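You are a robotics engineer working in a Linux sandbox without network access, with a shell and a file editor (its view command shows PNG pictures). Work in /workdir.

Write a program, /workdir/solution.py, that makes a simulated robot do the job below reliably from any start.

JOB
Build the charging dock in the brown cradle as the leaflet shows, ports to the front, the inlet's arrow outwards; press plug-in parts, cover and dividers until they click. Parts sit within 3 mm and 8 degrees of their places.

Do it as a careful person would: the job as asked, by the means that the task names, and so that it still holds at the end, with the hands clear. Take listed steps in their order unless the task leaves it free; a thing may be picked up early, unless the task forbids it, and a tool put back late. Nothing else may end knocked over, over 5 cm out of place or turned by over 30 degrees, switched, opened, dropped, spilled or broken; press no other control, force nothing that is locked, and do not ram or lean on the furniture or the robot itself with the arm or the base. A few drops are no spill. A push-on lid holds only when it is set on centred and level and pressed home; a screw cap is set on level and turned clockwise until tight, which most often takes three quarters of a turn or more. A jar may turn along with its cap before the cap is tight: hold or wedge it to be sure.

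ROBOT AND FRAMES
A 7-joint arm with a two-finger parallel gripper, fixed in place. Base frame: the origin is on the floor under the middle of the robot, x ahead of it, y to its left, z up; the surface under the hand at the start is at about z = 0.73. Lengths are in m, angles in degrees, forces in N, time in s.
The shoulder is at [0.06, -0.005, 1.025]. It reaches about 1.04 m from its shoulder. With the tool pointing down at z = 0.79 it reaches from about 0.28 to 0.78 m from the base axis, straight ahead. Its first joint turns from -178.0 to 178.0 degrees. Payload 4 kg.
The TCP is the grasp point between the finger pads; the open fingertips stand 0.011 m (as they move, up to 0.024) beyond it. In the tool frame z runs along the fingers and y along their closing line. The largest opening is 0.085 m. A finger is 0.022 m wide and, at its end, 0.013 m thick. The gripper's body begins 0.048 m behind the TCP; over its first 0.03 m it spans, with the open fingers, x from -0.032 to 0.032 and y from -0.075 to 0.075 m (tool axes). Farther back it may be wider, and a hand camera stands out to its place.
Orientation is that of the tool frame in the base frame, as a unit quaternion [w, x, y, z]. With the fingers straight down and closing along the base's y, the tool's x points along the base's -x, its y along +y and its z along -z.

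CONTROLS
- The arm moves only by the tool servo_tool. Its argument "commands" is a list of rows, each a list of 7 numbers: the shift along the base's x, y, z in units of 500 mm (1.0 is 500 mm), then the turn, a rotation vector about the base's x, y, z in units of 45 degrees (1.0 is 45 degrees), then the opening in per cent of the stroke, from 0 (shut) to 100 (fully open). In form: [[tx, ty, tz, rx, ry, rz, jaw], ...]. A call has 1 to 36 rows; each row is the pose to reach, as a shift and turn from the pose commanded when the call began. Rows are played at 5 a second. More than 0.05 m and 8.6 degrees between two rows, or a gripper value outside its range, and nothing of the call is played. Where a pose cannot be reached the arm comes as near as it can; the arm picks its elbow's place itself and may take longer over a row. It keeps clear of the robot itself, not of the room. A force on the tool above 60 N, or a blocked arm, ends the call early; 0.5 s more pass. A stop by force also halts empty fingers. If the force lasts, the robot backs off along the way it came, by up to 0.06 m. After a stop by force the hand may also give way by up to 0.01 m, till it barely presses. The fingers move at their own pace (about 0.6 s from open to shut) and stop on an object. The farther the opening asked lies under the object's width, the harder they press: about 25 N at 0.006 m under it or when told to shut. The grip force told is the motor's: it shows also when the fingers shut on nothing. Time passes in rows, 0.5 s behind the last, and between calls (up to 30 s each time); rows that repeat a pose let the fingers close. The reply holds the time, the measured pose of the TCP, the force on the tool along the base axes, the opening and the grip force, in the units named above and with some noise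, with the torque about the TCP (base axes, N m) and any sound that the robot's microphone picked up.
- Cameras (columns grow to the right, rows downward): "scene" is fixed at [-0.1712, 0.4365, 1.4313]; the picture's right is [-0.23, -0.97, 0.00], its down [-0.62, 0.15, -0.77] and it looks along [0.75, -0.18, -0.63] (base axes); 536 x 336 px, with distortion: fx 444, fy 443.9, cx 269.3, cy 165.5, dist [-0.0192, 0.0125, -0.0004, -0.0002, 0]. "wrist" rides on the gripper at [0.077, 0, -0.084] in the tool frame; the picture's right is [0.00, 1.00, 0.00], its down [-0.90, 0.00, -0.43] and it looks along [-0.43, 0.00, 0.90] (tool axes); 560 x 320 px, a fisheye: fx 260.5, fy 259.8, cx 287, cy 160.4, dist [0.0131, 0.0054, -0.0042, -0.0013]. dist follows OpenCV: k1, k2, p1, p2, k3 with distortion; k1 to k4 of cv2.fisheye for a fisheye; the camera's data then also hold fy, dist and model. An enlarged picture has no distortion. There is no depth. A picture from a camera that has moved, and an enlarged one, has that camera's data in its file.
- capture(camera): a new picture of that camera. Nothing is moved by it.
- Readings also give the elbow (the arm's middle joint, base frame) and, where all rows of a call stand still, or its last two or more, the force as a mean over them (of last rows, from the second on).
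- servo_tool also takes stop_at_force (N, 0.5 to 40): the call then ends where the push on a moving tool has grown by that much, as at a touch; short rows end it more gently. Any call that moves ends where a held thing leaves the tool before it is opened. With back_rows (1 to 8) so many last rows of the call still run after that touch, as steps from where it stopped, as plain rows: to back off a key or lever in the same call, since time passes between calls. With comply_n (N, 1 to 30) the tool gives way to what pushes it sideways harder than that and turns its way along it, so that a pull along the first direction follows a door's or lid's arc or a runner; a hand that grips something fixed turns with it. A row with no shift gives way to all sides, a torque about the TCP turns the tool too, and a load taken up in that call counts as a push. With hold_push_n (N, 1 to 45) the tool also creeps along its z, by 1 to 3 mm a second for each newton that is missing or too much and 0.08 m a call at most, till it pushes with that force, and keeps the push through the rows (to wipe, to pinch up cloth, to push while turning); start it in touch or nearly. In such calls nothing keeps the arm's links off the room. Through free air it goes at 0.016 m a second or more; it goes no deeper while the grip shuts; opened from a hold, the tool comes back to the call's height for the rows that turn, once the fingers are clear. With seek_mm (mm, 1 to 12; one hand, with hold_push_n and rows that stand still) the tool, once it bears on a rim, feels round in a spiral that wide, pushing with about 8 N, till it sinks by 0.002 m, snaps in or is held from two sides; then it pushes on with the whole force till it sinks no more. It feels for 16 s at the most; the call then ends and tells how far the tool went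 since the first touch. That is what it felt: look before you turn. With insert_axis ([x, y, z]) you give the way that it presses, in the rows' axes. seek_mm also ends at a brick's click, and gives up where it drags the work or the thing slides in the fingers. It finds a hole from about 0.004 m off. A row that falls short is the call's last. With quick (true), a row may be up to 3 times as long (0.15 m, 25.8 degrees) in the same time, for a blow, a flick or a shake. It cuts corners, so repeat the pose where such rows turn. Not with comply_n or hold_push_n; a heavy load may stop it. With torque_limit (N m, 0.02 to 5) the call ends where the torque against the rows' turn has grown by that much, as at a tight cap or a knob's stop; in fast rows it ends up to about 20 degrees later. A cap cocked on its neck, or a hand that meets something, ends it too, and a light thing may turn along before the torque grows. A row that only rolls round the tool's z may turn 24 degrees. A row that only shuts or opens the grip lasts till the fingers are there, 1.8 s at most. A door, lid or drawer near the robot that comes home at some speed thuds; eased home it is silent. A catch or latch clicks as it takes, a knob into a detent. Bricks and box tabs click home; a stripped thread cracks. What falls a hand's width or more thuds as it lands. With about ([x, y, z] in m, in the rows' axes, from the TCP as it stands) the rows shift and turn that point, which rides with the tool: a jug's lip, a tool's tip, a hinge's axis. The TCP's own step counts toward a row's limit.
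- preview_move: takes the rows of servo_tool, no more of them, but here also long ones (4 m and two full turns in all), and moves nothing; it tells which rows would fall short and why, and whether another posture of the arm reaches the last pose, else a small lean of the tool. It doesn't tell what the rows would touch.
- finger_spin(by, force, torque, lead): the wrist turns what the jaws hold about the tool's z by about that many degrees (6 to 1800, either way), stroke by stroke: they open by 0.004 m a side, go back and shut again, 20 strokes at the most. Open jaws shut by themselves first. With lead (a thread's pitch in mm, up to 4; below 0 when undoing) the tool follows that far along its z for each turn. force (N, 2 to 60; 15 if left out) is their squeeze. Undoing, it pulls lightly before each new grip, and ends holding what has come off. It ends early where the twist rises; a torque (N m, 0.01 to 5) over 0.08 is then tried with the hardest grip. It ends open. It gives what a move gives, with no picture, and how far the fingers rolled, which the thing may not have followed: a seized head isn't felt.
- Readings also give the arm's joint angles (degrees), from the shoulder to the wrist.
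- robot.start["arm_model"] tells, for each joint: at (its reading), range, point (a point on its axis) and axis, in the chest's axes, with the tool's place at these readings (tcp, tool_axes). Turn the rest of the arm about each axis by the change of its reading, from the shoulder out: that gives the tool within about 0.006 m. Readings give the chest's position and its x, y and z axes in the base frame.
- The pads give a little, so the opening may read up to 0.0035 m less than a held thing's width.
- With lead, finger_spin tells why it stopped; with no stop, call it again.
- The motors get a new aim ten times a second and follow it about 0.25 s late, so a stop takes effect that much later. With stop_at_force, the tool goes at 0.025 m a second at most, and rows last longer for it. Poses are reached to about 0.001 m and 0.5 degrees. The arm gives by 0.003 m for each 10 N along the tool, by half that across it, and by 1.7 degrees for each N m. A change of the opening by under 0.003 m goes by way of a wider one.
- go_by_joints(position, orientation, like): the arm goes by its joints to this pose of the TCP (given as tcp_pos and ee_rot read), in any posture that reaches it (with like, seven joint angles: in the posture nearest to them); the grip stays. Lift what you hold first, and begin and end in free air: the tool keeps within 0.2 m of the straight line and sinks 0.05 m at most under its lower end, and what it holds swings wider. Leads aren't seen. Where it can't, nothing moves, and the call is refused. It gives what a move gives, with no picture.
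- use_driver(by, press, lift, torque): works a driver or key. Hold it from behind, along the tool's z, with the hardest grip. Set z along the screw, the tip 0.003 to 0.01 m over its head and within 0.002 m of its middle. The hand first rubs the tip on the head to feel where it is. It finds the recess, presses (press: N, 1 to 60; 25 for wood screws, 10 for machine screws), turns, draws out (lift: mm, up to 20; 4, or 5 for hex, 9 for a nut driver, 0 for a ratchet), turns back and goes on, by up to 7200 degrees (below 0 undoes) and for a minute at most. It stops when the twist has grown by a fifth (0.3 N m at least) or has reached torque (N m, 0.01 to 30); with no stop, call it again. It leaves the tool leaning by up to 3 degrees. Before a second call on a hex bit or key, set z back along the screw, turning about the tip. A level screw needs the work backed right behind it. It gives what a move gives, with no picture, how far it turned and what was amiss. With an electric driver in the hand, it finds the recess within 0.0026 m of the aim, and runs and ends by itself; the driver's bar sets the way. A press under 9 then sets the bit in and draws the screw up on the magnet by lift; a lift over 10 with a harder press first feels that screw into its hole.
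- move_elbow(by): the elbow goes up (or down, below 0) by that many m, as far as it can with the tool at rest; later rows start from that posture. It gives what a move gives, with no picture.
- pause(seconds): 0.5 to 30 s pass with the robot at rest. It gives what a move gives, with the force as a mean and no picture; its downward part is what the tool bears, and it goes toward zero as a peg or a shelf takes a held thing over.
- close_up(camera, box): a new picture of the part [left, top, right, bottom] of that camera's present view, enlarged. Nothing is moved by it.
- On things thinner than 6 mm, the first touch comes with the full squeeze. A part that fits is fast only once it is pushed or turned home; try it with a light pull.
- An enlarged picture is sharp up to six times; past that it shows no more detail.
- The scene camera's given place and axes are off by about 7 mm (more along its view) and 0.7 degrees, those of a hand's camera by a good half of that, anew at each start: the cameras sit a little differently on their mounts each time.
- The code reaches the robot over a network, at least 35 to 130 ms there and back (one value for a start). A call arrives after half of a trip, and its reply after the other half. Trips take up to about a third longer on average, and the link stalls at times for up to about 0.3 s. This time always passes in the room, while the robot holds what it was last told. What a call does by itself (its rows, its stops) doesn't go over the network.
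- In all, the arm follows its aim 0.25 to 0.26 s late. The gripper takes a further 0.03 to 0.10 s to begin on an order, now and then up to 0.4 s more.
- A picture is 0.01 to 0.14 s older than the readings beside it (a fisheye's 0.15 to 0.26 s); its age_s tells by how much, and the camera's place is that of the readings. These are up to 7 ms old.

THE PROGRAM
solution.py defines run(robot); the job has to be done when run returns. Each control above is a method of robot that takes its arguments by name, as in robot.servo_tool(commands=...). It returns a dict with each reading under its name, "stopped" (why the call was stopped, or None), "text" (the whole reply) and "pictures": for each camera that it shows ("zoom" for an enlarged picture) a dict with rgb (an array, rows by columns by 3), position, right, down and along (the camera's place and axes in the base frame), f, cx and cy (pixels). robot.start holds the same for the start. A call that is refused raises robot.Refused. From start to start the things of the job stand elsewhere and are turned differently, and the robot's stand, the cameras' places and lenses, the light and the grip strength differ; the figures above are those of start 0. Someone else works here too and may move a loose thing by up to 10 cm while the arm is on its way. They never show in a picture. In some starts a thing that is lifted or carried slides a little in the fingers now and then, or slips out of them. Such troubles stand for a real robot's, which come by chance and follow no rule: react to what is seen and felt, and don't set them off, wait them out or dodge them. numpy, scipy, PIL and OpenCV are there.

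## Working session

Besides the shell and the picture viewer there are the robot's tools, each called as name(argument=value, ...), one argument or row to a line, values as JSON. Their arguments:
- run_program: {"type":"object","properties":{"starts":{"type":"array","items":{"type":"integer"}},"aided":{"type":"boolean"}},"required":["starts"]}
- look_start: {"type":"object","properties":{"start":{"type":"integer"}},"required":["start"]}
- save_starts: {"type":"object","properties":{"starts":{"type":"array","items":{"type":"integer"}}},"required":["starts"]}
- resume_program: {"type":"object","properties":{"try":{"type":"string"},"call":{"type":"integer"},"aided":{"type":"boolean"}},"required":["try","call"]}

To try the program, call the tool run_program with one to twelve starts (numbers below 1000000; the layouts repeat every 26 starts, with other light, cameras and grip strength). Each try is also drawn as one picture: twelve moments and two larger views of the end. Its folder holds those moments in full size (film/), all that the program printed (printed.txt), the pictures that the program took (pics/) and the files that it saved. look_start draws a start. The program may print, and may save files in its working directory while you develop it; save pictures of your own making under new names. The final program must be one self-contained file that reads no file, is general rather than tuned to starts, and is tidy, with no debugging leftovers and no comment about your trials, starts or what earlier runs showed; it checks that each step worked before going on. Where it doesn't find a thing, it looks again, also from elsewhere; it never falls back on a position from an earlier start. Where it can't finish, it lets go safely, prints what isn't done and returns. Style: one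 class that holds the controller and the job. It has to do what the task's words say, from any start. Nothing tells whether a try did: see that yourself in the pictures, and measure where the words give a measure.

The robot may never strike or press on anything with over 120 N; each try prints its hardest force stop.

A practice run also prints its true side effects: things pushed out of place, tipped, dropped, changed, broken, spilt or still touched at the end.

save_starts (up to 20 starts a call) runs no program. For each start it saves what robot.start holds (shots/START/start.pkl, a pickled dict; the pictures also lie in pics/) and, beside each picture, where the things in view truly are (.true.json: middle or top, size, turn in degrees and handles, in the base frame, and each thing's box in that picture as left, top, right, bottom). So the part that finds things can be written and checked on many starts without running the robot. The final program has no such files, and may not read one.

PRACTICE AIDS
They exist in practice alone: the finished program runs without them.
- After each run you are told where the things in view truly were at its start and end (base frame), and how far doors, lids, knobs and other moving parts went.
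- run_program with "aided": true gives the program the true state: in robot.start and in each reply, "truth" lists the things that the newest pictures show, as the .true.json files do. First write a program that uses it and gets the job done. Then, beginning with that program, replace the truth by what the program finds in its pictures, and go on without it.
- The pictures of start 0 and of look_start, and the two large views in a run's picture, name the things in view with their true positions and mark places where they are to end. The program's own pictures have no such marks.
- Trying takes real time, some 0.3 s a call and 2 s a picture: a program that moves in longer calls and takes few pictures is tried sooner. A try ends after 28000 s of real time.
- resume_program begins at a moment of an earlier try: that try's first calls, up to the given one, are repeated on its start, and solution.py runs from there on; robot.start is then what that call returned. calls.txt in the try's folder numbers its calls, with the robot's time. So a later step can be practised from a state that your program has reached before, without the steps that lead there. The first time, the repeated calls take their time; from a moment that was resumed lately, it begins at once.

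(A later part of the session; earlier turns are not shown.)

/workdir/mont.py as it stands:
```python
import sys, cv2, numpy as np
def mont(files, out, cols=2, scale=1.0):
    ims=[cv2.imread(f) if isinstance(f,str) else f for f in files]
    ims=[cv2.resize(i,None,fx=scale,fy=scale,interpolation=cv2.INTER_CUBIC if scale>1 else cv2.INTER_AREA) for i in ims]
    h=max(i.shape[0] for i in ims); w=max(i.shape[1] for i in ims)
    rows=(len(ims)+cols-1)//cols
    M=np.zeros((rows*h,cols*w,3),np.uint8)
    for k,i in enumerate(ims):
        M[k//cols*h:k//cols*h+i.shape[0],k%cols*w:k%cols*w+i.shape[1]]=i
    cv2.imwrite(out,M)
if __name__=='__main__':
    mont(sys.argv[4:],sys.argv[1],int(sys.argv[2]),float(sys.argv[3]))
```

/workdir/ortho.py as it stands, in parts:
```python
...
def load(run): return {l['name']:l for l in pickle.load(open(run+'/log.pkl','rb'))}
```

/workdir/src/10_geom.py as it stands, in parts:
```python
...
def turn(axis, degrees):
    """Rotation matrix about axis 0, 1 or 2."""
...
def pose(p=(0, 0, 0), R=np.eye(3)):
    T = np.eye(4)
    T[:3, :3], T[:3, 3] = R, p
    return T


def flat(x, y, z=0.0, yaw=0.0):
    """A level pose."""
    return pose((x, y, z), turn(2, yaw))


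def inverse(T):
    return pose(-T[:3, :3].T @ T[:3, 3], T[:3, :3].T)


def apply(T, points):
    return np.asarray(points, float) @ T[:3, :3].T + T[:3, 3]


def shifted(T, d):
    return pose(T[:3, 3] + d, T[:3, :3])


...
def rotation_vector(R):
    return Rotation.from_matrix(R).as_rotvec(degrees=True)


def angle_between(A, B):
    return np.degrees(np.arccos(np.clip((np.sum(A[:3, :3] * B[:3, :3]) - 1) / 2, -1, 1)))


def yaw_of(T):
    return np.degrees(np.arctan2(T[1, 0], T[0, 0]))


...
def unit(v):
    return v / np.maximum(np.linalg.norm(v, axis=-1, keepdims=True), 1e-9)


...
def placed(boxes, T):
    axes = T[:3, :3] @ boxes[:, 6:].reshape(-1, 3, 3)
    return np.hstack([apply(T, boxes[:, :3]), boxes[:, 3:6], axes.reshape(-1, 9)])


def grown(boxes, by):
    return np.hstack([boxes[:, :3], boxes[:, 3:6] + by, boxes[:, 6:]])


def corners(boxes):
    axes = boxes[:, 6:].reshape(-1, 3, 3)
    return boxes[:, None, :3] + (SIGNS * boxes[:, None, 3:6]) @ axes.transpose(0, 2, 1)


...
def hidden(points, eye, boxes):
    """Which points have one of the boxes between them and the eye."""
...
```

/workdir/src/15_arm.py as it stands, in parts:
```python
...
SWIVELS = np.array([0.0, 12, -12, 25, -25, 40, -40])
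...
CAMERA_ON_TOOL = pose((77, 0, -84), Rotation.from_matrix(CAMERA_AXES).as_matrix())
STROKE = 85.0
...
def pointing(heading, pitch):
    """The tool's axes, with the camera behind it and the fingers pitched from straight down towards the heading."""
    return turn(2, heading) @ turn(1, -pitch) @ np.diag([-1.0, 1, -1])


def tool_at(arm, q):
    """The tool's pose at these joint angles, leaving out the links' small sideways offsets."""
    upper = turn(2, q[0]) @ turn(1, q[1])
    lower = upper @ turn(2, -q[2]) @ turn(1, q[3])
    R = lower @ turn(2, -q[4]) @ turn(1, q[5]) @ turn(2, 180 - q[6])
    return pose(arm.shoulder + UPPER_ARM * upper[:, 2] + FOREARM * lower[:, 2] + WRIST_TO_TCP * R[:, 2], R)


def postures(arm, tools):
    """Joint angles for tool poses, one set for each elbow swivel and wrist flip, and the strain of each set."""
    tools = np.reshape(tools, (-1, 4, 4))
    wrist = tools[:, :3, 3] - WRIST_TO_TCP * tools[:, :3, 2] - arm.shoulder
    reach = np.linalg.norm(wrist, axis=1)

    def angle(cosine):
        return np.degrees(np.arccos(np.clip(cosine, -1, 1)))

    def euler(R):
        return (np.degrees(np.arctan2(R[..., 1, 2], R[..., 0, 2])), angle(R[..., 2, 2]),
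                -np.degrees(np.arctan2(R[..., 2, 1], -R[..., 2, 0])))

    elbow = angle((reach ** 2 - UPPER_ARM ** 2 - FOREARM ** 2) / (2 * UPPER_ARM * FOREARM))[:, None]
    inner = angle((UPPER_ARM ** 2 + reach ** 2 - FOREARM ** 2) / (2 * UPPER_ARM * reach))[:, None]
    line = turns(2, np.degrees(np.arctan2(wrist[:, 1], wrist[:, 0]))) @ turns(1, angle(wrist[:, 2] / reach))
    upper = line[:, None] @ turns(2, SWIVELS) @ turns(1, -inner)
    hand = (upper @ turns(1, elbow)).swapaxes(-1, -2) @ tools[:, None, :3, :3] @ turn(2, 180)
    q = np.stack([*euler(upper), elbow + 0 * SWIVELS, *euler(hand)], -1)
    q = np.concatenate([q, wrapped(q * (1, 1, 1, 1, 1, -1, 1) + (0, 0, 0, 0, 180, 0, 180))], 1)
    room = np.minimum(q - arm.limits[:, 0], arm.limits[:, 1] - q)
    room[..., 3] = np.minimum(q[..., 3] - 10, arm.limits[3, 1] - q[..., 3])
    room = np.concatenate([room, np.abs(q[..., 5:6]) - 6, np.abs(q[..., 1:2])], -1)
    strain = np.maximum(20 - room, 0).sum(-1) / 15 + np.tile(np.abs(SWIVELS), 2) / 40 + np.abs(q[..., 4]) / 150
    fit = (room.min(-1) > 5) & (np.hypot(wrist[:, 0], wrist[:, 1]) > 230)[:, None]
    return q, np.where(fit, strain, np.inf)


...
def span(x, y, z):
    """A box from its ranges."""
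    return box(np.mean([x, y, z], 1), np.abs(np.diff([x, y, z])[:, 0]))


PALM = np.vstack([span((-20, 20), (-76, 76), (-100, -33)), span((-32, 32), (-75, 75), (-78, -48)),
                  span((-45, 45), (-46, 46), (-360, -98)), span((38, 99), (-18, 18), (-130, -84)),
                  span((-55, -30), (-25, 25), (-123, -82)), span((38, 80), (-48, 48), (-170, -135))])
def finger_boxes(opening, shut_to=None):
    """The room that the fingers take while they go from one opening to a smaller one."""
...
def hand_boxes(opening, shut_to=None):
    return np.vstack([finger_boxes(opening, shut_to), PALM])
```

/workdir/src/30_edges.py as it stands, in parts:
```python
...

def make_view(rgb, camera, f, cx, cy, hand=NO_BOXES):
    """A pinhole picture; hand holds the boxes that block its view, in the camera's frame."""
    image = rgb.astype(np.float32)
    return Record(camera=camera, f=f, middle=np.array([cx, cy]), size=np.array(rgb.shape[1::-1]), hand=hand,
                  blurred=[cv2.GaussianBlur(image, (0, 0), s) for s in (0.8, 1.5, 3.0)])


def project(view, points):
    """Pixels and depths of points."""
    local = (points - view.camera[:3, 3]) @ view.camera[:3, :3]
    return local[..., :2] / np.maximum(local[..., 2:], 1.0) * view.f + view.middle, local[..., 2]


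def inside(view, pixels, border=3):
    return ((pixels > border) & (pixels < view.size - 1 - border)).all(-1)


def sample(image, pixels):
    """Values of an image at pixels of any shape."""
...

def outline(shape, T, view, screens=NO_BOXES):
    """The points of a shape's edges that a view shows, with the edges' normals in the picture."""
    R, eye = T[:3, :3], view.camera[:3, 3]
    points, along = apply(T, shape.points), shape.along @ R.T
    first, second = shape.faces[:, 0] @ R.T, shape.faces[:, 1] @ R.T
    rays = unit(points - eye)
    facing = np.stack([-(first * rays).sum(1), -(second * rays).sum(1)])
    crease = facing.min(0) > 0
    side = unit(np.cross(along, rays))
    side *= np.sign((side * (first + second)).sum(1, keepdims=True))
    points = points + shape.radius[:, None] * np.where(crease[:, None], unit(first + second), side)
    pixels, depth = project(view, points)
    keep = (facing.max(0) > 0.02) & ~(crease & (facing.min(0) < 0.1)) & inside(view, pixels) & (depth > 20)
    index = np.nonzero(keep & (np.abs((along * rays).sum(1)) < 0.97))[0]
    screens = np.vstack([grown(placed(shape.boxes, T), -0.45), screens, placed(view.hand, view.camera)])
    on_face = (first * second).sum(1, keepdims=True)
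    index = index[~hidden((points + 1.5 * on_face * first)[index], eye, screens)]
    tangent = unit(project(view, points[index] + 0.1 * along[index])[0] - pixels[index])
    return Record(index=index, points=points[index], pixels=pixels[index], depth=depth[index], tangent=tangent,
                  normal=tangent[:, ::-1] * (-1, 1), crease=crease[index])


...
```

```bash
cd /workdir; cat > t4.py <<'E'
import pickle,json
for f in ('10_geom','15_arm'): exec(open(f'src/{f}.py').read())
st=pickle.load(open(f'shots/0/start.pkl','rb'))
arm=Record(shoulder=np.array([60,0,1024.7]),limits=np.array(st['arm_model']['range']))
q=st['ee_rot']; T=pose(np.array(st['tcp_pos'])*1000,Rotation.from_quat([*q[1:],q[0]]).as_matrix())
Q,c=postures(arm,T)
np.set_printoptions(suppress=True,linewidth=150)
for x,k in zip(Q[0],c[0]): print(x.round(1),k,np.abs(tool_at(arm,x)-T).max().round(3))
E
python3 t4.py
```

```text
[ 20.8  26.2  -0.   80.6   0.   73.1 159.2] 0.2825831644799583 0.0
[  6.5  27.6 -22.8  80.6 -10.7  74.  150.1] 0.3716456788531013 97.326
[ 35.   27.6  22.8  80.6  10.7  74.  168.4] 1.2640984932662815 105.614
[ -5.6  31.5 -44.2  80.6 -22.   76.7 140.6] 0.7715779762767423 173.985
[ 47.1  31.5  44.2  80.6  22.   76.7 177.9] inf 208.231
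[-14.1  38.2 -63.7  80.6 -34.   81.9 130.7] 1.226920982277605 206.072
[  55.6   38.2   63.7   80.6   34.    81.9 -172.3] inf 285.295
[  20.8   26.2    0.    80.6 -180.   -73.1  -20.8] inf 0.0
[  6.5  27.6 -22.8  80.6 169.3 -74.  -29.9] 2.378564199282552 97.326
[  35.    27.6   22.8   80.6 -169.3  -74.   -11.6] 2.378564199282552 105.614
[ -5.6  31.5 -44.2  80.6 158.  -76.7 -39.4] 1.8793089276225006 173.985
[  47.1   31.5   44.2   80.6 -158.   -76.7   -2.1] 1.8793089276225006 208.231
[-14.1  38.2 -63.7  80.6 146.  -81.9 -49.3] 1.973079017722395 206.072
[  55.6   38.2   63.7   80.6 -146.   -81.9    7.7] 1.973079017722395 285.295
```

```bash
cd /workdir; python3 - <<'E'
s=open('src/15_arm.py').read()
s=s.replace("q = np.stack([*euler(upper), elbow + 0 * SWIVELS, *euler(hand)], -1)","q = np.stack([*euler(upper), elbow + 0 * SWIVELS, *euler(hand)], -1) * (1, 1, 1, 1, -1, 1, 1)")
open('src/15_arm.py','w').write(s)
E
python3 t4.py | head -4; python3 t1.py 2>&1 | cut -c1-330
```

```text
[ 20.8  26.2  -0.   80.6  -0.   73.1 159.2] 0.2825831644799583 0.0
[  6.5  27.6 -22.8  80.6  10.7  74.  150.1] 0.3716456788531013 0.0
[ 35.   27.6  22.8  80.6 -10.7  74.  168.4] 1.2640984932662815 0.0
[ -5.6  31.5 -44.2  80.6  22.   76.7 140.6] 0.7715779762767423 0.0
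mount [-0.5   0.3  -1.57] [0.035 0.036 0.17 ] [0. 0. 0. 0. 0. 0.]
case {'L': 187.77, 'W': 57.63, 'h': 11.43, 'uL': 183.08, 'uW': 53.33, 'H': 18.16, 'bx': 4.98, 'bL': 130.86, 'bW': 47.19, 'iz': 16.8, 'wx': -65.44, 'wL': 3.41, 'ix': -79.6, 'iy': 0.05, 'iL': 19.45, 'iW': 25.06, 'fx': 83.2, 'fL': 12.09, 'fW': 30.86}
     [-34.57  98.95   0.  ] 0.47 0.0 [0.73, 0.72, 0.81, 0.74, 0.91, 0.77]
board {'L': 129.8, 'W': 45.93, 't': 2.33, 'sp': 24.95, 'sy': -15.58, 'sL': 18.91, 'sW': 8.97, 'sH': 9.54, 'hL': 12.74, 'hW': 3.32, 'hz': 8.39, 'fx': -50.81, 'fy': 12.64, 'fL': 22.88, 'fW': 9.95, 'fH': 9.95, 'ty': 10.88, 'tL': 15.86, 'tW': 20.82, 'tH': 18.06, 'cL': 23.67, 'cW': 13.93, 'cH': 16.94, 'qx': 26.0, 'qy': 12.3, 'qL': 10
     [485.65  87.07   0.  ] -58.89 0.0 [0.8, 0.83, 0.89, 0.94, 0.92, 0.79]
cover {'L': 187.89, 'W': 58.28, 'H': 36.48, 'p': 43.95, 'sL': 5.74, 'sW': 30.74, 'sz': 35.75}
     [445.89 -46.48   0.  ] 177.66 0.0 [0.92, 0.72, 0.82, 0.91]
blue {'L': 18.0, 'W': 14.09, 'z0': 6.0, 'bL': 11.97, 'bW': 2.29, 'b0': 0.06}
     [304.68 -78.82   8.77] 78.72 90.2 [0.74, 0.91]
     [355.78  71.74   6.12] -175.16 78.0 [0.78, 0.6, 0.58]
orange {'L': 18.0, 'W': 14.11, 'z0': 6.26, 'bL': '11.7?', 'bW': 2.61, 'b0': 0.91}
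     [  27.9  -113.69   -0.16] -48.44 1.2 [0.8, 0.89]
     [396.42  57.55   0.58] 34.56 2.7 [0.81, 0.62, 0.0]
fuse {'L': 21.98, 'W': 10.86, 'z0': '6.3?', 'H': '25.0?', 'bL': '15.0?', 'bW': '3.0?'}
     [-73.21 221.28   0.  ] -72.6 0.0 [0.88, 0.0, 0.76]
sink {'L': 18.23, 'W': 14.15, 'h': 18.14, 'H': 26.11, 't': 1.24}
     [317.61  28.16  -0.  ] -36.52 0.0 [0.87, 0.69]
     [ 186.99 -113.84    0.  ] -20.94 0.0 [0.89]
inlet {'L': 18.63, 'W': 23.82, 'H': 25.64, 'a': '-6.4?', 'b': 4.08, 'c': 5.48}
     [-117.68   31.75   -0.  ] -98.72 0.0 [0.79, 0.84, 0.38, 0.68]
fan {'L': 10.14, 'W': 29.89, 'H': 30.15}
     [191.1  113.75   8.  ] -34.51 0.0 [0.87, 0.81, 0.9, 0.71]
wall {'L': 2.82, 'W': 46.11, 'H': 33.78}
     [-0.25 -0.71  5.  ] -0.07 0.0 [0.92, 0.65, 0.9]
div {'L': 4.52, 'W': 45.68, 'H': 52.94}
     [93.98 -0.22  8.  ] 1.14 0.0 [0.8, 0.83, 0.81, 0.48]
```

```bash
cd /workdir; cat > src/20_shapes.py <<'E'


# ---------------------------------------------------------------- shapes
# A shape is made of pieces, each with boxes, edges and spots.
# An edge is (start, end, normal of one face, normal of the other face, radius of its rounding).
# A spot is (point, normal, colour, weight); with a weight below 0 it must not have that colour.

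def piece(boxes=NO_BOXES, edges=(), spots=()):
    return Record(boxes=boxes, edges=list(edges), spots=list(spots))


def block(x, y, length, width, z0, z1, radius=0.0, edges='all', solid=True):
    """An upright box, with 'all' its edges, those 'above' its foot, its 'top' ones or 'none'."""
    middle, size, E = np.array([x, y, (z0 + z1) / 2]), np.array([length, width, z1 - z0], float), np.eye(3)
    half, lines = size / 2 - radius, []
    for k, a, b in itertools.product(range(3), (-1, 1), (-1, 1)):
        first, second = a * E[(k + 1) % 3], b * E[(k + 2) % 3]
        if (first + second)[2] >= {'all': -1, 'above': 0, 'top': 1, 'none': 2}[edges]:
            at = middle + half * (first + second)
            lines.append((at - half * E[k], at + half * E[k], first, second, radius))
    return piece(box(middle, size) if solid else NO_BOXES, lines)


def solid(x, y, z):
    return piece(span(x, y, z))


def figure(points, normal=(0, 0, 1)):
    """A closed line on a face."""
    points, normal = np.array(points, float), np.array(normal, float)
    return piece(edges=[(a, b, normal, normal, 0.0) for a, b in zip(points, np.roll(points, -1, 0))])


def rim(x, y, length, width, z):
    """The edge of a pocket or label on a level face."""
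    return figure([(x + a * length / 2, y + b * width / 2, z) for a, b in ((-1, -1), (1, -1), (1, 1), (-1, 1))])


def paint(colour, xs, ys, zs, normal=(0, 0, 1), weight=1.0):
    """A grid of spots."""
    return piece(spots=[(p, normal, colour, weight) for p in itertools.product(*map(np.atleast_1d, (xs, ys, zs)))])


def coat(colour, length, width, z0, z1, inset=1.5, count=3):
    """Spots on all faces of an upright box."""
    ends, spots = np.array([(-length / 2, length / 2), (-width / 2, width / 2), (z0, z1)]), []
    for k, side in itertools.product(range(3), (0, 1)):
        grid = [[ends[i, side]] if i == k else np.linspace(*(ends[i] + (inset, -inset)), count) for i in range(3)]
        spots += paint(colour, *grid, normal=np.eye(3)[k] * (2 * side - 1)).spots
    return piece(spots=spots)


def make_shape(spacing, *pieces):
    """Boxes, spots, and points about every spacing mm along the edges."""
    rows = []
    for a, b, first, second, radius in itertools.chain(*(p.edges for p in pieces)):
        length = np.linalg.norm(b - a)
        count = max(1, int(round(min(length / spacing, 4 * np.sqrt(length / spacing)))))
        rows += [np.concatenate([a + (b - a) * (i + 1) / (count + 1), (b - a) / length, first, second, [radius]])
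                 for i in range(count)]
    rows, boxes = np.array(rows), np.vstack([p.boxes for p in pieces])
    spots, normals, colours, weights = map(np.array, zip(*itertools.chain(*(p.spots for p in pieces))))
    hull = corners(boxes).reshape(-1, 3)
    low, high = hull.min(0), hull.max(0)
    return Record(points=rows[:, :3], along=rows[:, 3:6], faces=rows[:, 6:12].reshape(-1, 2, 3), radius=rows[:, 12],
                  spots=spots.astype(float), normals=normals.astype(float), colours=colours, weights=weights,
                  boxes=boxes, hull=hull, middle=(low + high) / 2, size=high - low)
E
cat > src/25_models.py <<'E'


# ---------------------------------------------------------------- the things on the bench
# Each has its origin in the middle of its foot, x to the right and y to the back as it sits in the dock.

SIDES = (-1, 1)
FRONT, BACK = (0, -1, 0), (0, 1, 0)
PORT_COLOURS = ('blue', 'orange', 'blue', 'blue', 'orange')
PORT_XS = (-50, -25, 0, 25, 50)
SLOT_XS = (-66, -22, 22, 66)
TRAY_PITCH = 46.85
TRAY_SLOTS = [(-143.5, 17.1, 4.2)] + [(41 * i, 13.2, 3.6) for i in (-0.5, 0.5, 1.5, 2.5, 3.5)]


def port_shape(colour):
    return make_shape(2.5, block(0, 0, 18, 14, 6, 26, 0.8), block(0, 0, 12, 2.4, 0, 6, 0.2),
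                      solid((-6, 6), (-9, -7), (14, 19)), coat(colour, 18, 14, 6, 26, count=2),
                      paint(colour, (-3, 3), 7, 16.5, BACK, 2), paint(colour, (-3, 3), -9, 16.5, FRONT, -2),
                      *[paint('gold', (-3, 3), 1.2 * s, 2.5, (0, s, 0), 0.5) for s in SIDES])


SHAPES = dict(
    cradle=make_shape(
        6, block(0, 0, 222, 90, 0, 16, 0.3, 'top', False), rim(0, 0, 189.6, 59.6, 14), rim(0, -39, 50.2, 9.2, 16),
        solid((-111, 111), (-45, 45), (0, 8)), *[solid((-111, 111), (29.8 * s, 45 * s), (8, 16)) for s in SIDES],
        *[solid((94.8 * s, 111 * s), (-30, 30), (8, 16)) for s in SIDES],
        paint('brown', np.linspace(-106, 106, 11), 39, 16), paint('brown', (-106, -80, -50, 50, 80, 106), -39, 16),
        paint('brown', (-106, 106), (-20, 0, 20), 16), paint('brown', (-70, -25, 25, 70), 0, 8),
        paint('brown', (-22, 0, 22), -39, 16, weight=-1)),
    tray=make_shape(
        6, block(0, 0, 345, 110, 0, 14, 0, 'top'), rim(-3 * TRAY_PITCH, 24, 19.6, 25.6, 14),
        rim(-TRAY_PITCH, 24, 12, 31.5, 14), *[rim(x, -33, 19.6, 15.7, 14) for x in (-102.5, -61.5)],
        *[rim(x, -33, length, width, 14) for x, length, width in TRAY_SLOTS],
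        paint('beige', np.linspace(-167, 167, 9), (-50, -12, 50), 14),
        paint('beige', np.linspace(-160, 160, 5), (-63, 63), 14, weight=-0.5),
        paint('beige', (-181, 181), (-40, 0, 40), 14, weight=-1)),
    case=make_shape(
        4, block(0, 0, 188, 58, 0, 11, 0.8, 'top', False), block(0, 0, 183.2, 53.4, 11, 17.5, 0, 'top', False),
        rim(5, 0, 131, 47.2, 16.3), rim(-65.5, 0, 3.6, 47.2, 16.3), rim(-79.5, 0, 19.5, 25, 16.3),
        rim(83.2, 0, 11.6, 30.9, 16.3), solid((-94, 94), (-29, 29), (0, 3)),
        *[solid((-94, 94), (23.6 * s, 29 * s), (0, 11)) for s in SIDES],
        *[solid((-91.6, 91.6), (23.6 * s, 26.7 * s), (11, 17.5)) for s in SIDES],
        *[solid(x, (-24, 24), (0, 17.5)) for x in ((-91.6, -89.3), (-69.7, -67.3), (-63.7, -60.5), (70.5, 77.4), (89, 91.6))],
        *[solid(x, (y * s, 24 * s), (0, 17.5)) for s in SIDES for x, y in (((-90, -69), 12.5), ((77, 90), 15.5))],
        paint('grey', np.linspace(-50, 60, 6), (-12, 12), 3), paint('grey', (-88, -76, 74, 88), (-22, 22), 17.5),
        paint('grey', np.linspace(-60, 60, 5), (-26, 26), 17.5)),
    board=make_shape(
        3, block(0, 0, 130, 46, 0, 1.6, 0, 'top'), *[block(x, -15.5, 19, 9, 1.6, 9, 0.4, 'above') for x in PORT_XS],
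        *[rim(x, -15.5, 12.8, 3.3, 7.9) for x in PORT_XS], block(-50.8, 12.6, 23, 10, 1.6, 9.3, 0.4, 'above'),
        block(0, 11, 16, 20.5, 1.6, 17.6, 1.5, 'above'), block(0, 11, 23.7, 14, 1.6, 16.3, 0.3, 'above'),
        *[block(26 * s, 12.5, 10, 4, 1.6, 13.6, 0.5, 'above') for s in SIDES], solid((40, 63), (7, 19), (1.6, 15)),
        *[paint(c, (x - 7, x + 7), (-19, -12), 9) for x, c in zip(PORT_XS, PORT_COLOURS)],
        paint('red', (-59, -43), (9, 16), 9.3), paint('yellow', (-4, 4), (5, 11, 17), 17.6)),
    cover=make_shape(
        4, block(0, 0, 188, 58, 0, 36, 0, 'above'), *[rim(x, 0, 5.75, 30.75, 35.2) for x in SLOT_XS],
        paint('white', (-89, -78, -44, 0, 44, 78, 89), (-24, 0, 24), 36), paint('white', SLOT_XS, (-8, 8), 36, weight=-1)),
    blue=port_shape('blue'),
    orange=port_shape('orange'),
    fuse=make_shape(2.5, block(0, 0, 22, 11, 6, 25, 0.8), block(0, 0, 16, 3, 0, 6, 0.2), coat('red', 22, 11, 6, 25, count=2),
                    *[paint('gold', (-4, 4), 1.5 * s, 2.5, (0, s, 0), 0.5) for s in SIDES]),
    sink=make_shape(
        2.5, block(0, 0, 18, 14, 0, 18, 0.3, solid=False), solid((-9, 9), (-7, 7), (0, 26)),
        *[block(3.36 * i - 8.4, 0, 1.2, 14, 18, 26, 0, 'top', False) for i in range(6)],
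        paint('fins', (-6, -2, 2, 6), (-4, 0, 4), 26)),
    inlet=make_shape(
        2.5, block(0, 0, 18.6, 24, 0, 25.6, 0.5), figure([(-6.4, 0, 25.6), (4.1, 5.5, 25.6), (4.1, -5.5, 25.6)]),
        coat('dark', 18.6, 24, 0, 25.6, count=2), paint('dark', -5, (-4.5, 4.5), 25.6),
        paint('white', 2.6, (-3, 0, 3), 25.6, weight=2), paint('white', (-3, -0.5), 0, 25.6, weight=2)),
    fan=make_shape(2.5, block(0, 0, 10, 30, 0, 30, 0.5), coat('dark', 10, 30, 0, 30, count=2),
                   paint('dark', (-2, 2), (-6, 0, 6), 30)),
    wall=make_shape(3, block(0, 0, 3, 46, 0, 33.5, 0.3), coat('yellow', 3, 46, 8, 33.5)),
    divider=make_shape(
        3, solid((-2.5, 2.5), (-23, 23), (6, 53.5)), solid((-2.5, 2.5), (-15, 15), (0, 6)),
        piece(edges=[e for e in block(0, 0, 5, 46, 6, 43, 0.5).edges if e[0][2] < 40]),
        piece(edges=[e for e in block(0, 0, 5, 26, 6, 53.5, 0.5, 'top').edges if e[0][0] == e[1][0]]),
        coat('teal', 5, 40, 10, 50)))

# The workplace, seen from the cradle: the leaflet on its easel, the wall behind it and the chargers under test.
LEAFLET = pose((0, 60, 0), turn(0, 60))
TABLE = span((-700, 900), (-236, 330), (-40, 0))
FURNITURE = np.vstack([placed(span((-212, 212), (0, 305), (-250, 2)), LEAFLET), span((-700, 900), (320, 400), (0, 900)),
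                       span((350, 900), (80, 320), (0, 110)), span((360, 900), (-40, 80), (0, 30))])
WORK_AREA = ((-385, 375), (-245, 215))
TRAY_BY_CRADLE = flat(-110, -125)
BENCH = make_shape(
    20, block(0, 0, 222, 90, 0, 16, 0, 'top'), block(-110, -125, 345, 110, 0, 14, 0, 'top'),
    paint('brown', np.linspace(-100, 100, 7), (-30, 0, 34), 14, weight=2),
    paint('beige', np.linspace(-270, 50, 8), (-168, -140), 14),
    paint('green', np.linspace(-270, 100, 8), -208, 0), paint('green', (135, 200), (-40, 20), 0),
    *[paint('white', np.linspace(-190, 190, 6), 60 + s / 2, 0.866 * s, (0, -0.866, 0.5)) for s in (30, 150, 260)])
E
cat > src/35_find.py <<'E'


# ---------------------------------------------------------------- finding things in pictures

# Ranges of log(red / green), log(blue / green) and the log of the brightest channel.
COLOURS = dict(
    green=((-1.5, -0.22), (-0.55, -0.08), (2.5, 6)), brown=((0.27, 0.66), (-0.75, -0.2), (3.3, 6)),
    beige=((-0.05, 0.22), (-0.42, -0.1), (4.5, 6)), white=((-0.12, 0.15), (-0.2, 0.1), (5.0, 6)),
    grey=((-0.13, 0.16), (-0.16, 0.16), (4.2, 5.4)), dark=((-0.35, 0.6), (-0.45, 0.3), (0, 4.5)),
    blue=((-2, -0.15), (0.25, 2), (3, 6)), orange=((0.45, 1.3), (-3, -0.8), (3.8, 6)),
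    red=((0.7, 3), (-0.5, 0.3), (3.3, 6)), yellow=((-0.05, 0.35), (-3, -0.7), (3.8, 6)),
    gold=((0.08, 0.4), (-0.9, -0.33), (4.6, 6)), teal=((-3, -0.55), (-0.15, 0.2), (3, 6)))


def colour_map(view, colour):
    """How far each pixel is of a colour, from 0 to 1."""
    if colour == 'fins':
        light = view.blurred[0].min(2)
        size = 2 * int(1.3 * view.f / view.distance) + 3
        thin = cv2.morphologyEx(light, cv2.MORPH_TOPHAT, np.ones((size, size)))
        stripes = np.clip((thin / (light + 20) - 0.15) / 0.15, 0, 1) * np.clip((light - 80) / 30, 0, 1)
        return np.minimum(cv2.blur(stripes, (2 * size - 1,) * 2) * 3, 1)
    logs = np.log(view.blurred[0] + 2)
    share = 1.0
    for value, (low, high), soft in zip((logs[..., 0] - logs[..., 1], logs[..., 2] - logs[..., 1], logs.max(2)),
                                        COLOURS[colour], (0.08, 0.08, 0.25)):
        share = share * np.clip(np.minimum(value - low, high - value) / soft + 0.5, 0, 1)
    return share


def edge_map(view):
    """Edges as vectors of twice their angle, so that both senses of an edge look alike."""
    image = view.blurred[0]
    dx, dy = (cv2.Sobel(image, cv2.CV_32F, *order, scale=1 / 4) for order in ((1, 0), (0, 1)))
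    vectors = np.dstack([(dx * dx - dy * dy).sum(2), 2 * (dx * dy).sum(2)])
    strength = np.sqrt(np.linalg.norm(vectors, axis=2)) / (np.linalg.norm(image, axis=2) + 60)
    share = np.clip((strength - 0.02) / 0.05, 0, 1) * np.minimum(strength / cv2.dilate(strength + 1e-6, np.ones((3, 3))), 1) ** 2
    return (unit(vectors) * share[..., None]).astype(np.float32)


def layer(view, name, blur=0.0):
    """A colour's map or the edges' map, blurred by about so many mm."""
    level = int(round(2 * np.log2(max(blur * view.f / view.distance, 1))))
    if (name, level) not in view.layers:
        if level == 0:
            made = edge_map(view) if name == 'edges' else colour_map(view, name).astype(np.float32)
        else:
            sigma = 2 ** (level / 2)
            made = cv2.GaussianBlur(layer(view, name), (0, 0), sigma) * (np.hypot(1, sigma) if name == 'edges' else 1)
        view.layers[name, level] = made.astype(np.float32)
    return view.layers[name, level]


def open_to(view, points):
    """Pixels of points, and which of them the picture holds clear of the hand."""
    pixels, depth = project(view, points)
    return pixels, inside(view, pixels) & (depth > 20) & (sample(view.covered, pixels) == 0)


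def likeness(shape, poses, views, blur):
    """How well the views' colours and edges agree with a shape at each of many poses."""
    R, at = poses[:, :3, :3].transpose(0, 2, 1), poses[:, None, :3, 3]
    some = slice(None, None, len(shape.points) // 70 + 1)
    spots, points, along = shape.spots @ R + at, shape.points[some] @ R + at, shape.along[some] @ R
    totals = np.zeros((4, len(poses)))
    for view in views:
        eye = (view.camera[:3, 3] - at) @ R.transpose(0, 2, 1)
        pixels, seen = open_to(view, spots)
        weight = seen * np.abs(shape.weights) * np.clip(4 * (unit(eye - shape.spots) * shape.normals).sum(2), 0, 1)
        for colour in set(shape.colours):
            these = shape.colours == colour
            value = sample(layer(view, colour, blur), pixels[:, these])
            totals[0] += (np.where(shape.weights[these] > 0, value, 1 - value) * weight[:, these]).sum(1)
        totals[1] += weight.sum(1)
        pixels, seen = open_to(view, points)
        rays = eye - shape.points[some]
        seen &= ((rays * shape.faces[some, 0]).sum(2) > 0) | ((rays * shape.faces[some, 1]).sum(2) > 0)
        dx, dy = np.moveaxis(unit(project(view, points + along)[0] - pixels), 2, 0)
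        edges = sample(layer(view, 'edges', blur), pixels)
        totals[2] += (np.minimum(edges[..., 0] * (dy * dy - dx * dx) - edges[..., 1] * 2 * dx * dy, 1) * seen).sum(1)
        totals[3] += seen.sum(1)
    return totals[0] / (totals[1] + 2) + totals[2] / (totals[3] + 10)


def climb(shape, poses, views, steps, keep, level=True):
    """Lets each pose climb by random steps to where it is most like the views; the best ones are returned first."""
    chance, poses = np.random.default_rng(0), np.array(poses)
    arm = np.linalg.norm(shape.size) / 2
    for step in steps:
        for size in (step, step / 2):
            twist = chance.normal(size=(len(poses), 14, 6)) * size * (1, 1, not level, not level, not level, 1)
            twist[:, 0] = 0
            tried = np.repeat(poses, 14, 0)
            middles = tried[:, :3, :3] @ shape.middle + tried[:, :3, 3] + twist.reshape(-1, 6)[:, :3]
            tried[:, :3, :3] = Rotation.from_rotvec(twist.reshape(-1, 6)[:, 3:] / arm).as_matrix() @ tried[:, :3, :3]
            tried[:, :3, 3] = middles - tried[:, :3, :3] @ shape.middle
            scores = likeness(shape, tried, views, 0.6 * step).reshape(-1, 14)
            poses = tried.reshape(-1, 14, 4, 4)[np.arange(len(poses)), scores.argmax(1)]
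        order = np.argsort(-scores.max(1))[:max(keep, len(poses) // 2)]
        poses = poses[order]
    return poses[:keep]


def peaks(views, colour, grid, size, screens=NO_BOXES, least=0.3):
    """The points of a level grid round which the views show a colour over about this size, the best first."""
    total, count = np.zeros((2,) + grid.shape[:2])
    for view in views:
        pixels, seen = open_to(view, grid)
        seen[seen] = ~hidden(grid[seen], view.camera[:3, 3], screens)
        total += sample(layer(view, colour, 1.5), pixels) * seen
        count += seen
    pitch = np.linalg.norm(grid[0, 1] - grid[0, 0])
    share = ndimage.gaussian_filter(total / np.maximum(count, 1), size / pitch / 3.5)
    found = (share >= ndimage.maximum_filter(share, int(size / pitch) | 1)) & (share > least)
    return grid[found][np.argsort(-share[found])]


def level_grid(T, xs, ys, z, pitch):
    return apply(T, np.stack(np.meshgrid(np.arange(*xs, pitch), np.arange(*ys, pitch), [z]), -1)[:, :, 0])
E
python3 - <<'E'
s=open('src/30_edges.py').read()
a=s.index('def make_view'); b=s.index('def project')
s=s[:a]+'''def make_view(rgb, camera, f, cx, cy, distance, hand=NO_BOXES):
    """A pinhole picture of things at about this distance; hand holds boxes in the camera's frame that block it."""
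    image = rgb.astype(np.float32)
    view = Record(camera=np.eye(4), f=f, middle=np.array([cx, cy]), size=np.array(rgb.shape[1::-1]), layers={},
                  distance=distance, covered=np.zeros(rgb.shape[:2], np.uint8),
                  blurred=[cv2.GaussianBlur(image, (0, 0), s) for s in (0.8, 1.5, 3.0)])
    for points in corners(hand):
        cv2.fillConvexPoly(view.covered, cv2.convexHull(project(view, points)[0].astype(np.int32)), 255)
    view.camera = camera
    return view


'''+s[b:]
s=s.replace('''    keep = (facing.max(0) > 0.02) & ~(crease & (facing.min(0) < 0.1)) & inside(view, pixels) & (depth > 20)
''','''    keep = (facing.max(0) > 0.02) & ~(crease & (facing.min(0) < 0.1)) & open_to(view, points)[1]
''').replace("screens = np.vstack([grown(placed(shape.boxes, T), -0.45), screens, placed(view.hand, view.camera)])","screens = np.vstack([grown(placed(shape.boxes, T), -0.45), screens])")
f=open('src/35_find.py').read()
a=f.index('def open_to'); b=f.index('def likeness')
s=s.replace('def outline(',f[a:b]+'def outline(')
open('src/35_find.py','w').write(f[:a]+f[b:])
open('src/30_edges.py','w').write(s)
E
cat > lib.py <<'E'
import pickle,json,glob,time,sys,os
for _f in sorted(glob.glob('/workdir/src/*.py')): exec(compile(open(_f).read(),_f,'exec'))
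from mont import mont
np.set_printoptions(suppress=True,linewidth=170,precision=2)
def true_cradle(s):
    w=[x for x in json.load(open(f'/workdir/shots/{s%26}/pics/000_scene.true.json'))['things'] if x['name']=='insulating wall'][0]
    return flat(w['centre'][0]*1000,w['centre'][1]*1000,730,w['yaw'])@flat(204.35,100.9)
E
cat > t3.py <<'E'
from lib import *
for s in list(range(0,20))+[26,27]:
    st=pickle.load(open(f'shots/{s}/start.pkl','rb')); p=st['pictures']['scene']; t0=time.time()
    v=make_view(p['rgb'],pose(p['position']*1000,np.array([p['right'],p['down'],p['along']]).T),p['f'],p['cx'],p['cy'],1000)
    P=peaks([v],'brown',level_grid(np.eye(4),(-900,1000),(-1000,1000),742,8),70,least=0.2)
    best=climb(BENCH,[flat(x,y,730,a) for x,y,_ in P[:4] for a in range(0,360,20)],[v],(30,15,8,4),1)
    d=inverse(true_cradle(s))@best[0]
    print(s,len(P),d[:3,3],round(yaw_of(d),1),likeness(BENCH,best,[v],3),round(time.time()-t0,2))
E
python3 t3.py
```

```text
0 3 [-3.15  7.98  0.  ] 0.2 [1.37] 0.37
1 5 [-4.3  22.01  0.  ] 0.6 [1.29] 0.49
2 4 [16.8  -4.75  0.  ] -0.4 [1.32] 0.5
3 3 [-7.9   7.46  0.  ] -0.7 [1.45] 0.4
4 3 [16.46  4.64  0.  ] -0.6 [1.44] 0.37
5 2 [-2.04  6.8   0.  ] -0.2 [1.4] 0.41
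6 5 [-4.19 -2.51  0.  ] -0.1 [1.43] 0.51
7 5 [15.62 -2.61  0.  ] 0.1 [1.26] 0.44
8 3 [-0.95 10.91  0.  ] 0.7 [1.28] 0.4
9 3 [-13.22   8.55   0.  ] -0.5 [1.26] 0.41
10 4 [14.97 -1.85  0.  ] -0.2 [1.29] 0.49
11 1 [ 21.15 -29.52   0.  ] 0.7 [1.36] 0.29
12 3 [ -1.33 -19.65   0.  ] 0.0 [1.41] 0.35
13 5 [ 3.45 15.65  0.  ] 1.6 [1.29] 0.36
14 2 [-22.52  -3.44   0.  ] 0.6 [1.4] 0.25
15 3 [ -0.57 -18.17   0.  ] -2.0 [1.17] 0.34
16 4 [16.06 -1.74  0.  ] 0.0 [1.3] 0.41
17 3 [18.04  1.66  0.  ] -1.8 [1.29] 0.36
18 2 [10.03 14.39  0.  ] -0.5 [1.21] 0.33
19 3 [-15.73 -10.     0.  ] 0.9 [1.32] 0.31
26 3 [-11.99  -2.73   0.  ] 0.6 [1.39] 0.28
27 3 [-2.78 19.49  0.  ] 0.9 [1.44] 0.34
```

```bash
cd /workdir; cat > src/60_job.py <<'E'


# ---------------------------------------------------------------- the controller and the job

class Trouble(Exception):
    """A step did not go as planned; it may be tried anew."""


class DockBuilder:
    """Finds the parts, plans a grip for each and builds the dock in the leaflet's order. Units: mm, degrees, N."""

    def __init__(self, robot):
        self.robot = robot
        model = robot.start['arm_model']
        shoulder = np.add(robot.start['chest position'], (*model['point'][0][:2], model['point'][1][2]))
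        self.arm = Record(shoulder=1000 * shoulder, limits=np.array(model['range']))
        self.lens = robot.start['pictures']['wrist']
        self.mount = CAMERA_ON_TOOL
        self.opening = STROKE
        self.bench = None
        self.things = []
        self.held = None
        self.note(robot.start)

    # ------------------------------------------------------------ moving

    def note(self, reply):
        """Takes in the readings of a reply."""
        w, x, y, z = reply['ee_rot']
        self.tool = pose(1000 * np.array(reply['tcp_pos']), Rotation.from_quat([x, y, z, w]).as_matrix())
        self.joints = np.array(reply['joint angles'], float)
        self.width = 1000 * reply['width']
        self.force = np.array(reply['ft_force'], float)
        self.reply = reply
        return reply

    def play(self, rows, **options):
        """Plays rows of (shift, turn, opening)."""
        commands = [[*map(float, np.divide(shift, 500)), *map(float, np.divide(spin, 45)),
                     float(np.clip(100 * opening / STROKE, 0, 100))] for shift, spin, opening in rows]
        return self.note(self.robot.servo_tool(commands=commands, **options))

    def move(self, goal, speed=100, **options):
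        """Goes straight to a pose, easing in at the end; returns whether nothing stopped it."""
        shift, spin = goal[:3, 3] - self.tool[:3, 3], rotation_vector(goal[:3, :3] @ self.tool[:3, :3].T)
        count = int(np.clip(np.ceil(max(np.linalg.norm(shift) / (0.2 * speed), np.linalg.norm(spin) / 5)), 1, 34))
        shares = [(i + 0.8) / count for i in range(count)] + [1]
        return not self.play([(shift * s, spin * s, self.opening) for s in shares], **options)['stopped']

    def set_opening(self, opening):
        self.opening = float(np.clip(opening, 0, STROKE))
        self.play([(np.zeros(3), np.zeros(3), self.opening)])

    def obstacles(self, *but):
        """The boxes of the furniture and of all things that are not in the hand, leaving out some."""
        return np.vstack([placed(np.vstack([TABLE, FURNITURE]), self.bench), self.boxes_of_things(*but)])

    def boxes_of_things(self, *but):
        return np.vstack([NO_BOXES] + [placed(t.shape.boxes, t.pose) for t in self.things
                                       if t.pose is not None and not any(t is o for o in (self.held, *but))])

    def load(self):
        """The boxes of the hand with what it holds, in the tool's frame."""
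        boxes = hand_boxes(self.width)
        return boxes if self.held is None else np.vstack([boxes, placed(self.held.shape.boxes, self.held.in_hand)])

    def route(self, goal, joints):
        """The legs, as (pose, joint angles), of a clear way by the joints to a pose; None if there is none."""
        load, around = self.load(), self.obstacles()
        start, end = (self.tool, self.joints), (goal, joints)

        def clear(first, second):
            errors = [T[:3, 3] - tool_at(self.arm, q)[:3, 3] for T, q in (first, second)]
            for s in np.linspace(0, 1, int(np.abs(second[1] - first[1]).max() / 2.5) + 4)[1:]:
                T = shifted(tool_at(self.arm, first[1] + s * (second[1] - first[1])), errors[0] + s * (errors[1] - errors[0]))
                away = min(np.linalg.norm(T[:3, 3] - e[:3, 3]) + 2 * angle_between(T, e) for e in (self.tool, goal))
                if gap(placed(load, T), around) < min(15, away / 4):
                    return False
            return True

        def raised(q, by, joint):
            q = q + by * (np.eye(7)[joint] * np.sign(q[joint]) - np.eye(7)[1])
            q = np.clip(q, self.arm.limits[:, 0] + 4, self.arm.limits[:, 1] - 4)
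            return tool_at(self.arm, q), q

        ways = [[]]
        for by, joint in itertools.product((6, 12, 20, 30), (3, 5)):
            ways += [[raised(self.joints + s * (joints - self.joints), by, joint)] for s in (0.5, 0.1, 0.9)]
            ways += [[raised(self.joints, by, joint), raised(joints, by, joint)]]
        for way in ways:
            stops = [start, *way, end]
            if all(clear(a, b) for a, b in zip(stops, stops[1:])):
                return stops[1:]
        return None

    def travel(self, goal, then=()):
        """Goes to a pose through free air, in a posture that also suits the poses that follow it."""
        q, strain = postures(self.arm, [goal, *then])
        jumps = np.abs(np.diff(q, axis=0)).max(2).sum(0) if len(then) else 0
        cost = strain.max(0) + np.abs(q[0] - self.joints).max(1) / 150 + jumps / 60
        cost = np.where(np.isfinite(cost), cost, 100 + strain[0])
        for choice in np.argsort(cost)[:3]:
            legs = self.route(goal, q[0, choice]) if np.isfinite(cost[choice]) else None
            try:
                for T, joints in legs or ():
                    x, y, z, w = Rotation.from_matrix(T[:3, :3]).as_quat().tolist()
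                    reply = self.note(self.robot.go_by_joints(
                        position=(T[:3, 3] / 1000).tolist(), orientation=[w, x, y, z], like=joints.tolist()))
                    if reply['stopped']:
                        raise Trouble('the arm was stopped on its way: ' + reply['stopped'])
            except self.robot.Refused as refusal:
                print('The arm refused a way:', refusal)
                continue
            if legs:
                return
        raise Trouble('there is no clear way for the arm')

    # ------------------------------------------------------------ looking

    def snap(self, point, size):
        """An enlarged picture from the hand, of a field of about this size round a point."""
        local = apply(inverse(self.tool @ self.mount), point)
        distance, lens = np.linalg.norm(local), self.lens
        middle = (lens['cx'], lens['cy']) + lens['f'] * np.arccos(local[2] / distance) * unit(local[:2])
        limit = np.array(lens['rgb'].shape[1::-1])
        half = np.clip(lens['f'] * np.arctan(size / 2 / distance), 40, limit.min() / 2)
        middle = np.clip(middle, half, limit - half)
        picture = self.robot.close_up(camera='wrist', box=[*map(float, middle - half), *map(float, middle + half)])
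        picture = picture['pictures']['zoom']
        tool = pose(self.tool[:3, 3], camera_of(picture)[:3, :3] @ CAMERA_ON_TOOL[:3, :3].T)
        hand = np.vstack([grown(finger_boxes(self.width), 1.0), PALM[:2]])
        view = make_view(picture['rgb'], tool @ self.mount, picture['f'], picture['cx'], picture['cy'], distance,
                         placed(hand, inverse(self.mount)))
        view.tool = tool
        return view

    def look(self, points, size, distance, slant=20, unlike=(), but=(), room=20):
        """Goes to where the hand's camera has a clear view of some points, unlike other views, and takes a picture."""
        points = np.reshape(points, (-1, 3))
        middle, load, around = points.mean(0), self.load(), self.obstacles(*but)
        options = np.array(list(itertools.product(range(0, 360, 20), (3, 15, 27, 40, 52), (8, 20), (1, 1.3))))
        tools = np.array([outlook(middle, h, s, distance * far, up) for h, s, up, far in options])
        eyes = tools[:, :3, :3] @ CAMERA_ON_TOOL[:3, 3] + tools[:, :3, 3]
        q, strain = postures(self.arm, tools)
        cost = (strain + np.abs(q - self.joints).max(2) / 100).min(1)
        cost += np.abs(options[:, 1] - slant) / 15 + options[:, 2] / 20 + 4 * options[:, 3]
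        for view in unlike:
            apart = np.degrees(np.arccos(np.clip(unit(eyes - middle) @ unit(view.camera[:3, 3] - middle), -1, 1)))
            turned = np.array([angle_between(T, view.tool) for T in tools])
            cost += np.maximum(40 - apart, 0) / 4 + np.maximum(80 - turned, 0) / 30
        usable = []
        for i in np.argsort(cost):
            if np.isinf(cost[i]) or len(usable) > 2 and cost[i] > sorted(usable)[2][0]:
                break
            if gap(placed(load, tools[i]), self.obstacles(), room + 1) > room:
                usable.append((cost[i] + 8 * hidden(points, eyes[i], around).mean(), i))
        for _, i in sorted(usable)[:3]:
            try:
                self.travel(tools[i])
                return self.snap(middle, size)
            except Trouble as trouble:
                print('Looking from elsewhere:', trouble)
        raise Trouble('there is no place to look from')

    def find_bench(self):
        """The cradle's rough pose, from the fixed camera."""
        rows, columns = self.robot.start['pictures']['scene']['rgb'].shape[:2]
        picture = self.robot.close_up(camera='scene', box=[0, 0, columns, rows])['pictures']['zoom']
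        views = [make_view(picture['rgb'], camera_of(picture), picture['f'], picture['cx'], picture['cy'], 1000)]
        seeds = peaks(views, 'brown', level_grid(np.eye(4), (-900, 1000), (-1000, 1000), TABLE_HEIGHT + 12, 8), 70, least=0.2)
        starts = [flat(x, y, TABLE_HEIGHT, yaw) for x, y, _ in seeds[:5] for yaw in range(0, 360, 20)]
        best = climb(BENCH, starts, views, (30, 15, 8, 4), 1) if starts else None
        return best[0] if starts and likeness(BENCH, best, views, 3)[0] > 0.85 else None

    def survey(self):
        """Pictures of the whole work area, each part of it from two sides."""
        middles = apply(self.bench, STATIONS)
        first = [self.look(m + (0, 0, 10), 280, 260, slant=10, room=40) for m in middles]
        return first + [self.look(m + (0, 0, 10), 280, 260, slant=33, unlike=[v], room=40)
                        for m, v in zip(middles[::-1], first[::-1])]
E
cat >> src/15_arm.py <<'E'


def camera_of(picture):
    axes = np.array([picture['right'], picture['down'], picture['along']]).T
    return pose(1000 * np.array(picture['position']), Rotation.from_matrix(axes).as_matrix())


def outlook(point, heading, slant, distance, up):
    """The tool's pose for looking at a point, so that it lies some degrees above the picture's middle."""
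    R = pointing(heading, slant + up - np.degrees(np.arccos(CAMERA_ON_TOOL[2, 2])))
    return pose(point - distance * pointing(heading, slant)[:, 2] - R @ CAMERA_ON_TOOL[:3, 3], R)
E
sed -i 's/^WORK_AREA = .*/TABLE_HEIGHT = 730.0\nWORK_AREA = ((-385, 375), (-245, 215))\nSTATIONS = ((0, -10, 0), (-270, 70, 0), (-260, -130, 0), (-20, -150, 0), (240, -140, 0), (230, 20, 0))/' src/25_models.py
mkdir -p dev; cat > dev/log.py <<'E'


import pickle, time
_LOG = []
_snap = DockBuilder.snap
_make_view = make_view
def make_view(rgb, *a, **k):
    v = _make_view(rgb, *a, **k); v.rgb = rgb; v.hand = a[5] if len(a) > 5 else NO_BOXES
    return v
def _snap2(self, point, size):
    v = _snap(self, point, size)
    _LOG.append(dict(png=cv2.imencode('.png', v.rgb)[1], tool=v.tool, mount=self.mount, f=v.f, middle=v.middle, distance=v.distance, hand=v.hand,
                     width=self.width, point=point, size=size, joints=self.joints, t=self.reply['t'], tag=getattr(self, 'tag', None)))
    v.number = len(_LOG) - 1
    return v
DockBuilder.snap = _snap2
def _save(**k):
    pickle.dump(dict(views=_LOG, **k), open('log.pkl', 'wb'))
E
cat > dev/collect.py <<'E'


def run(robot):
    t0 = time.time(); b = DockBuilder(robot); truth = robot.start.get('truth')
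    b.bench = b.find_bench()
    for kind, T in (('cradle', b.bench), ('tray', b.bench @ TRAY_BY_CRADLE)):
        b.things.append(Record(kind=kind, shape=SHAPES[kind], pose=T))
    try:
        b.survey(); print('survey', b.reply['t'], time.time() - t0)
        seen = set()
        for x in truth:
            if any(k in x['name'] for k in ('port', 'sink', 'fuse', 'fan', 'inlet')) and (x['name'], x['tilt'] > 3) not in seen and len(seen) < 4 and (hash(str(x['centre'])) % 2 or 3 < x['tilt'] < 70):
                seen.add((x['name'], x['tilt'] > 3)); b.tag = x
                v = b.look(np.array(x['centre']) * 1000, 90, 180, 20, room=40)
                b.look(np.array(x['centre']) * 1000, 90, 180, 35, [v], room=40)
    finally:
        _save(bench=b.bench, truth=truth); print(b.reply['t'], time.time() - t0)
        for l in _LOG: print(l['joints'], l['t'], round(l['f']))
E
cat > build.sh <<'E'
#!/bin/bash
cd /workdir; cat src/*.py $(for d in "$@"; do echo dev/$d.py; done) > solution.py; python3 -m py_compile solution.py && wc -l solution.py
E
chmod +x build.sh; ./build.sh log collect; df -h /workdir | tail -1
```

```text
850 solution.py
/dev/vda        252G  1.6G   80G   2% /
```

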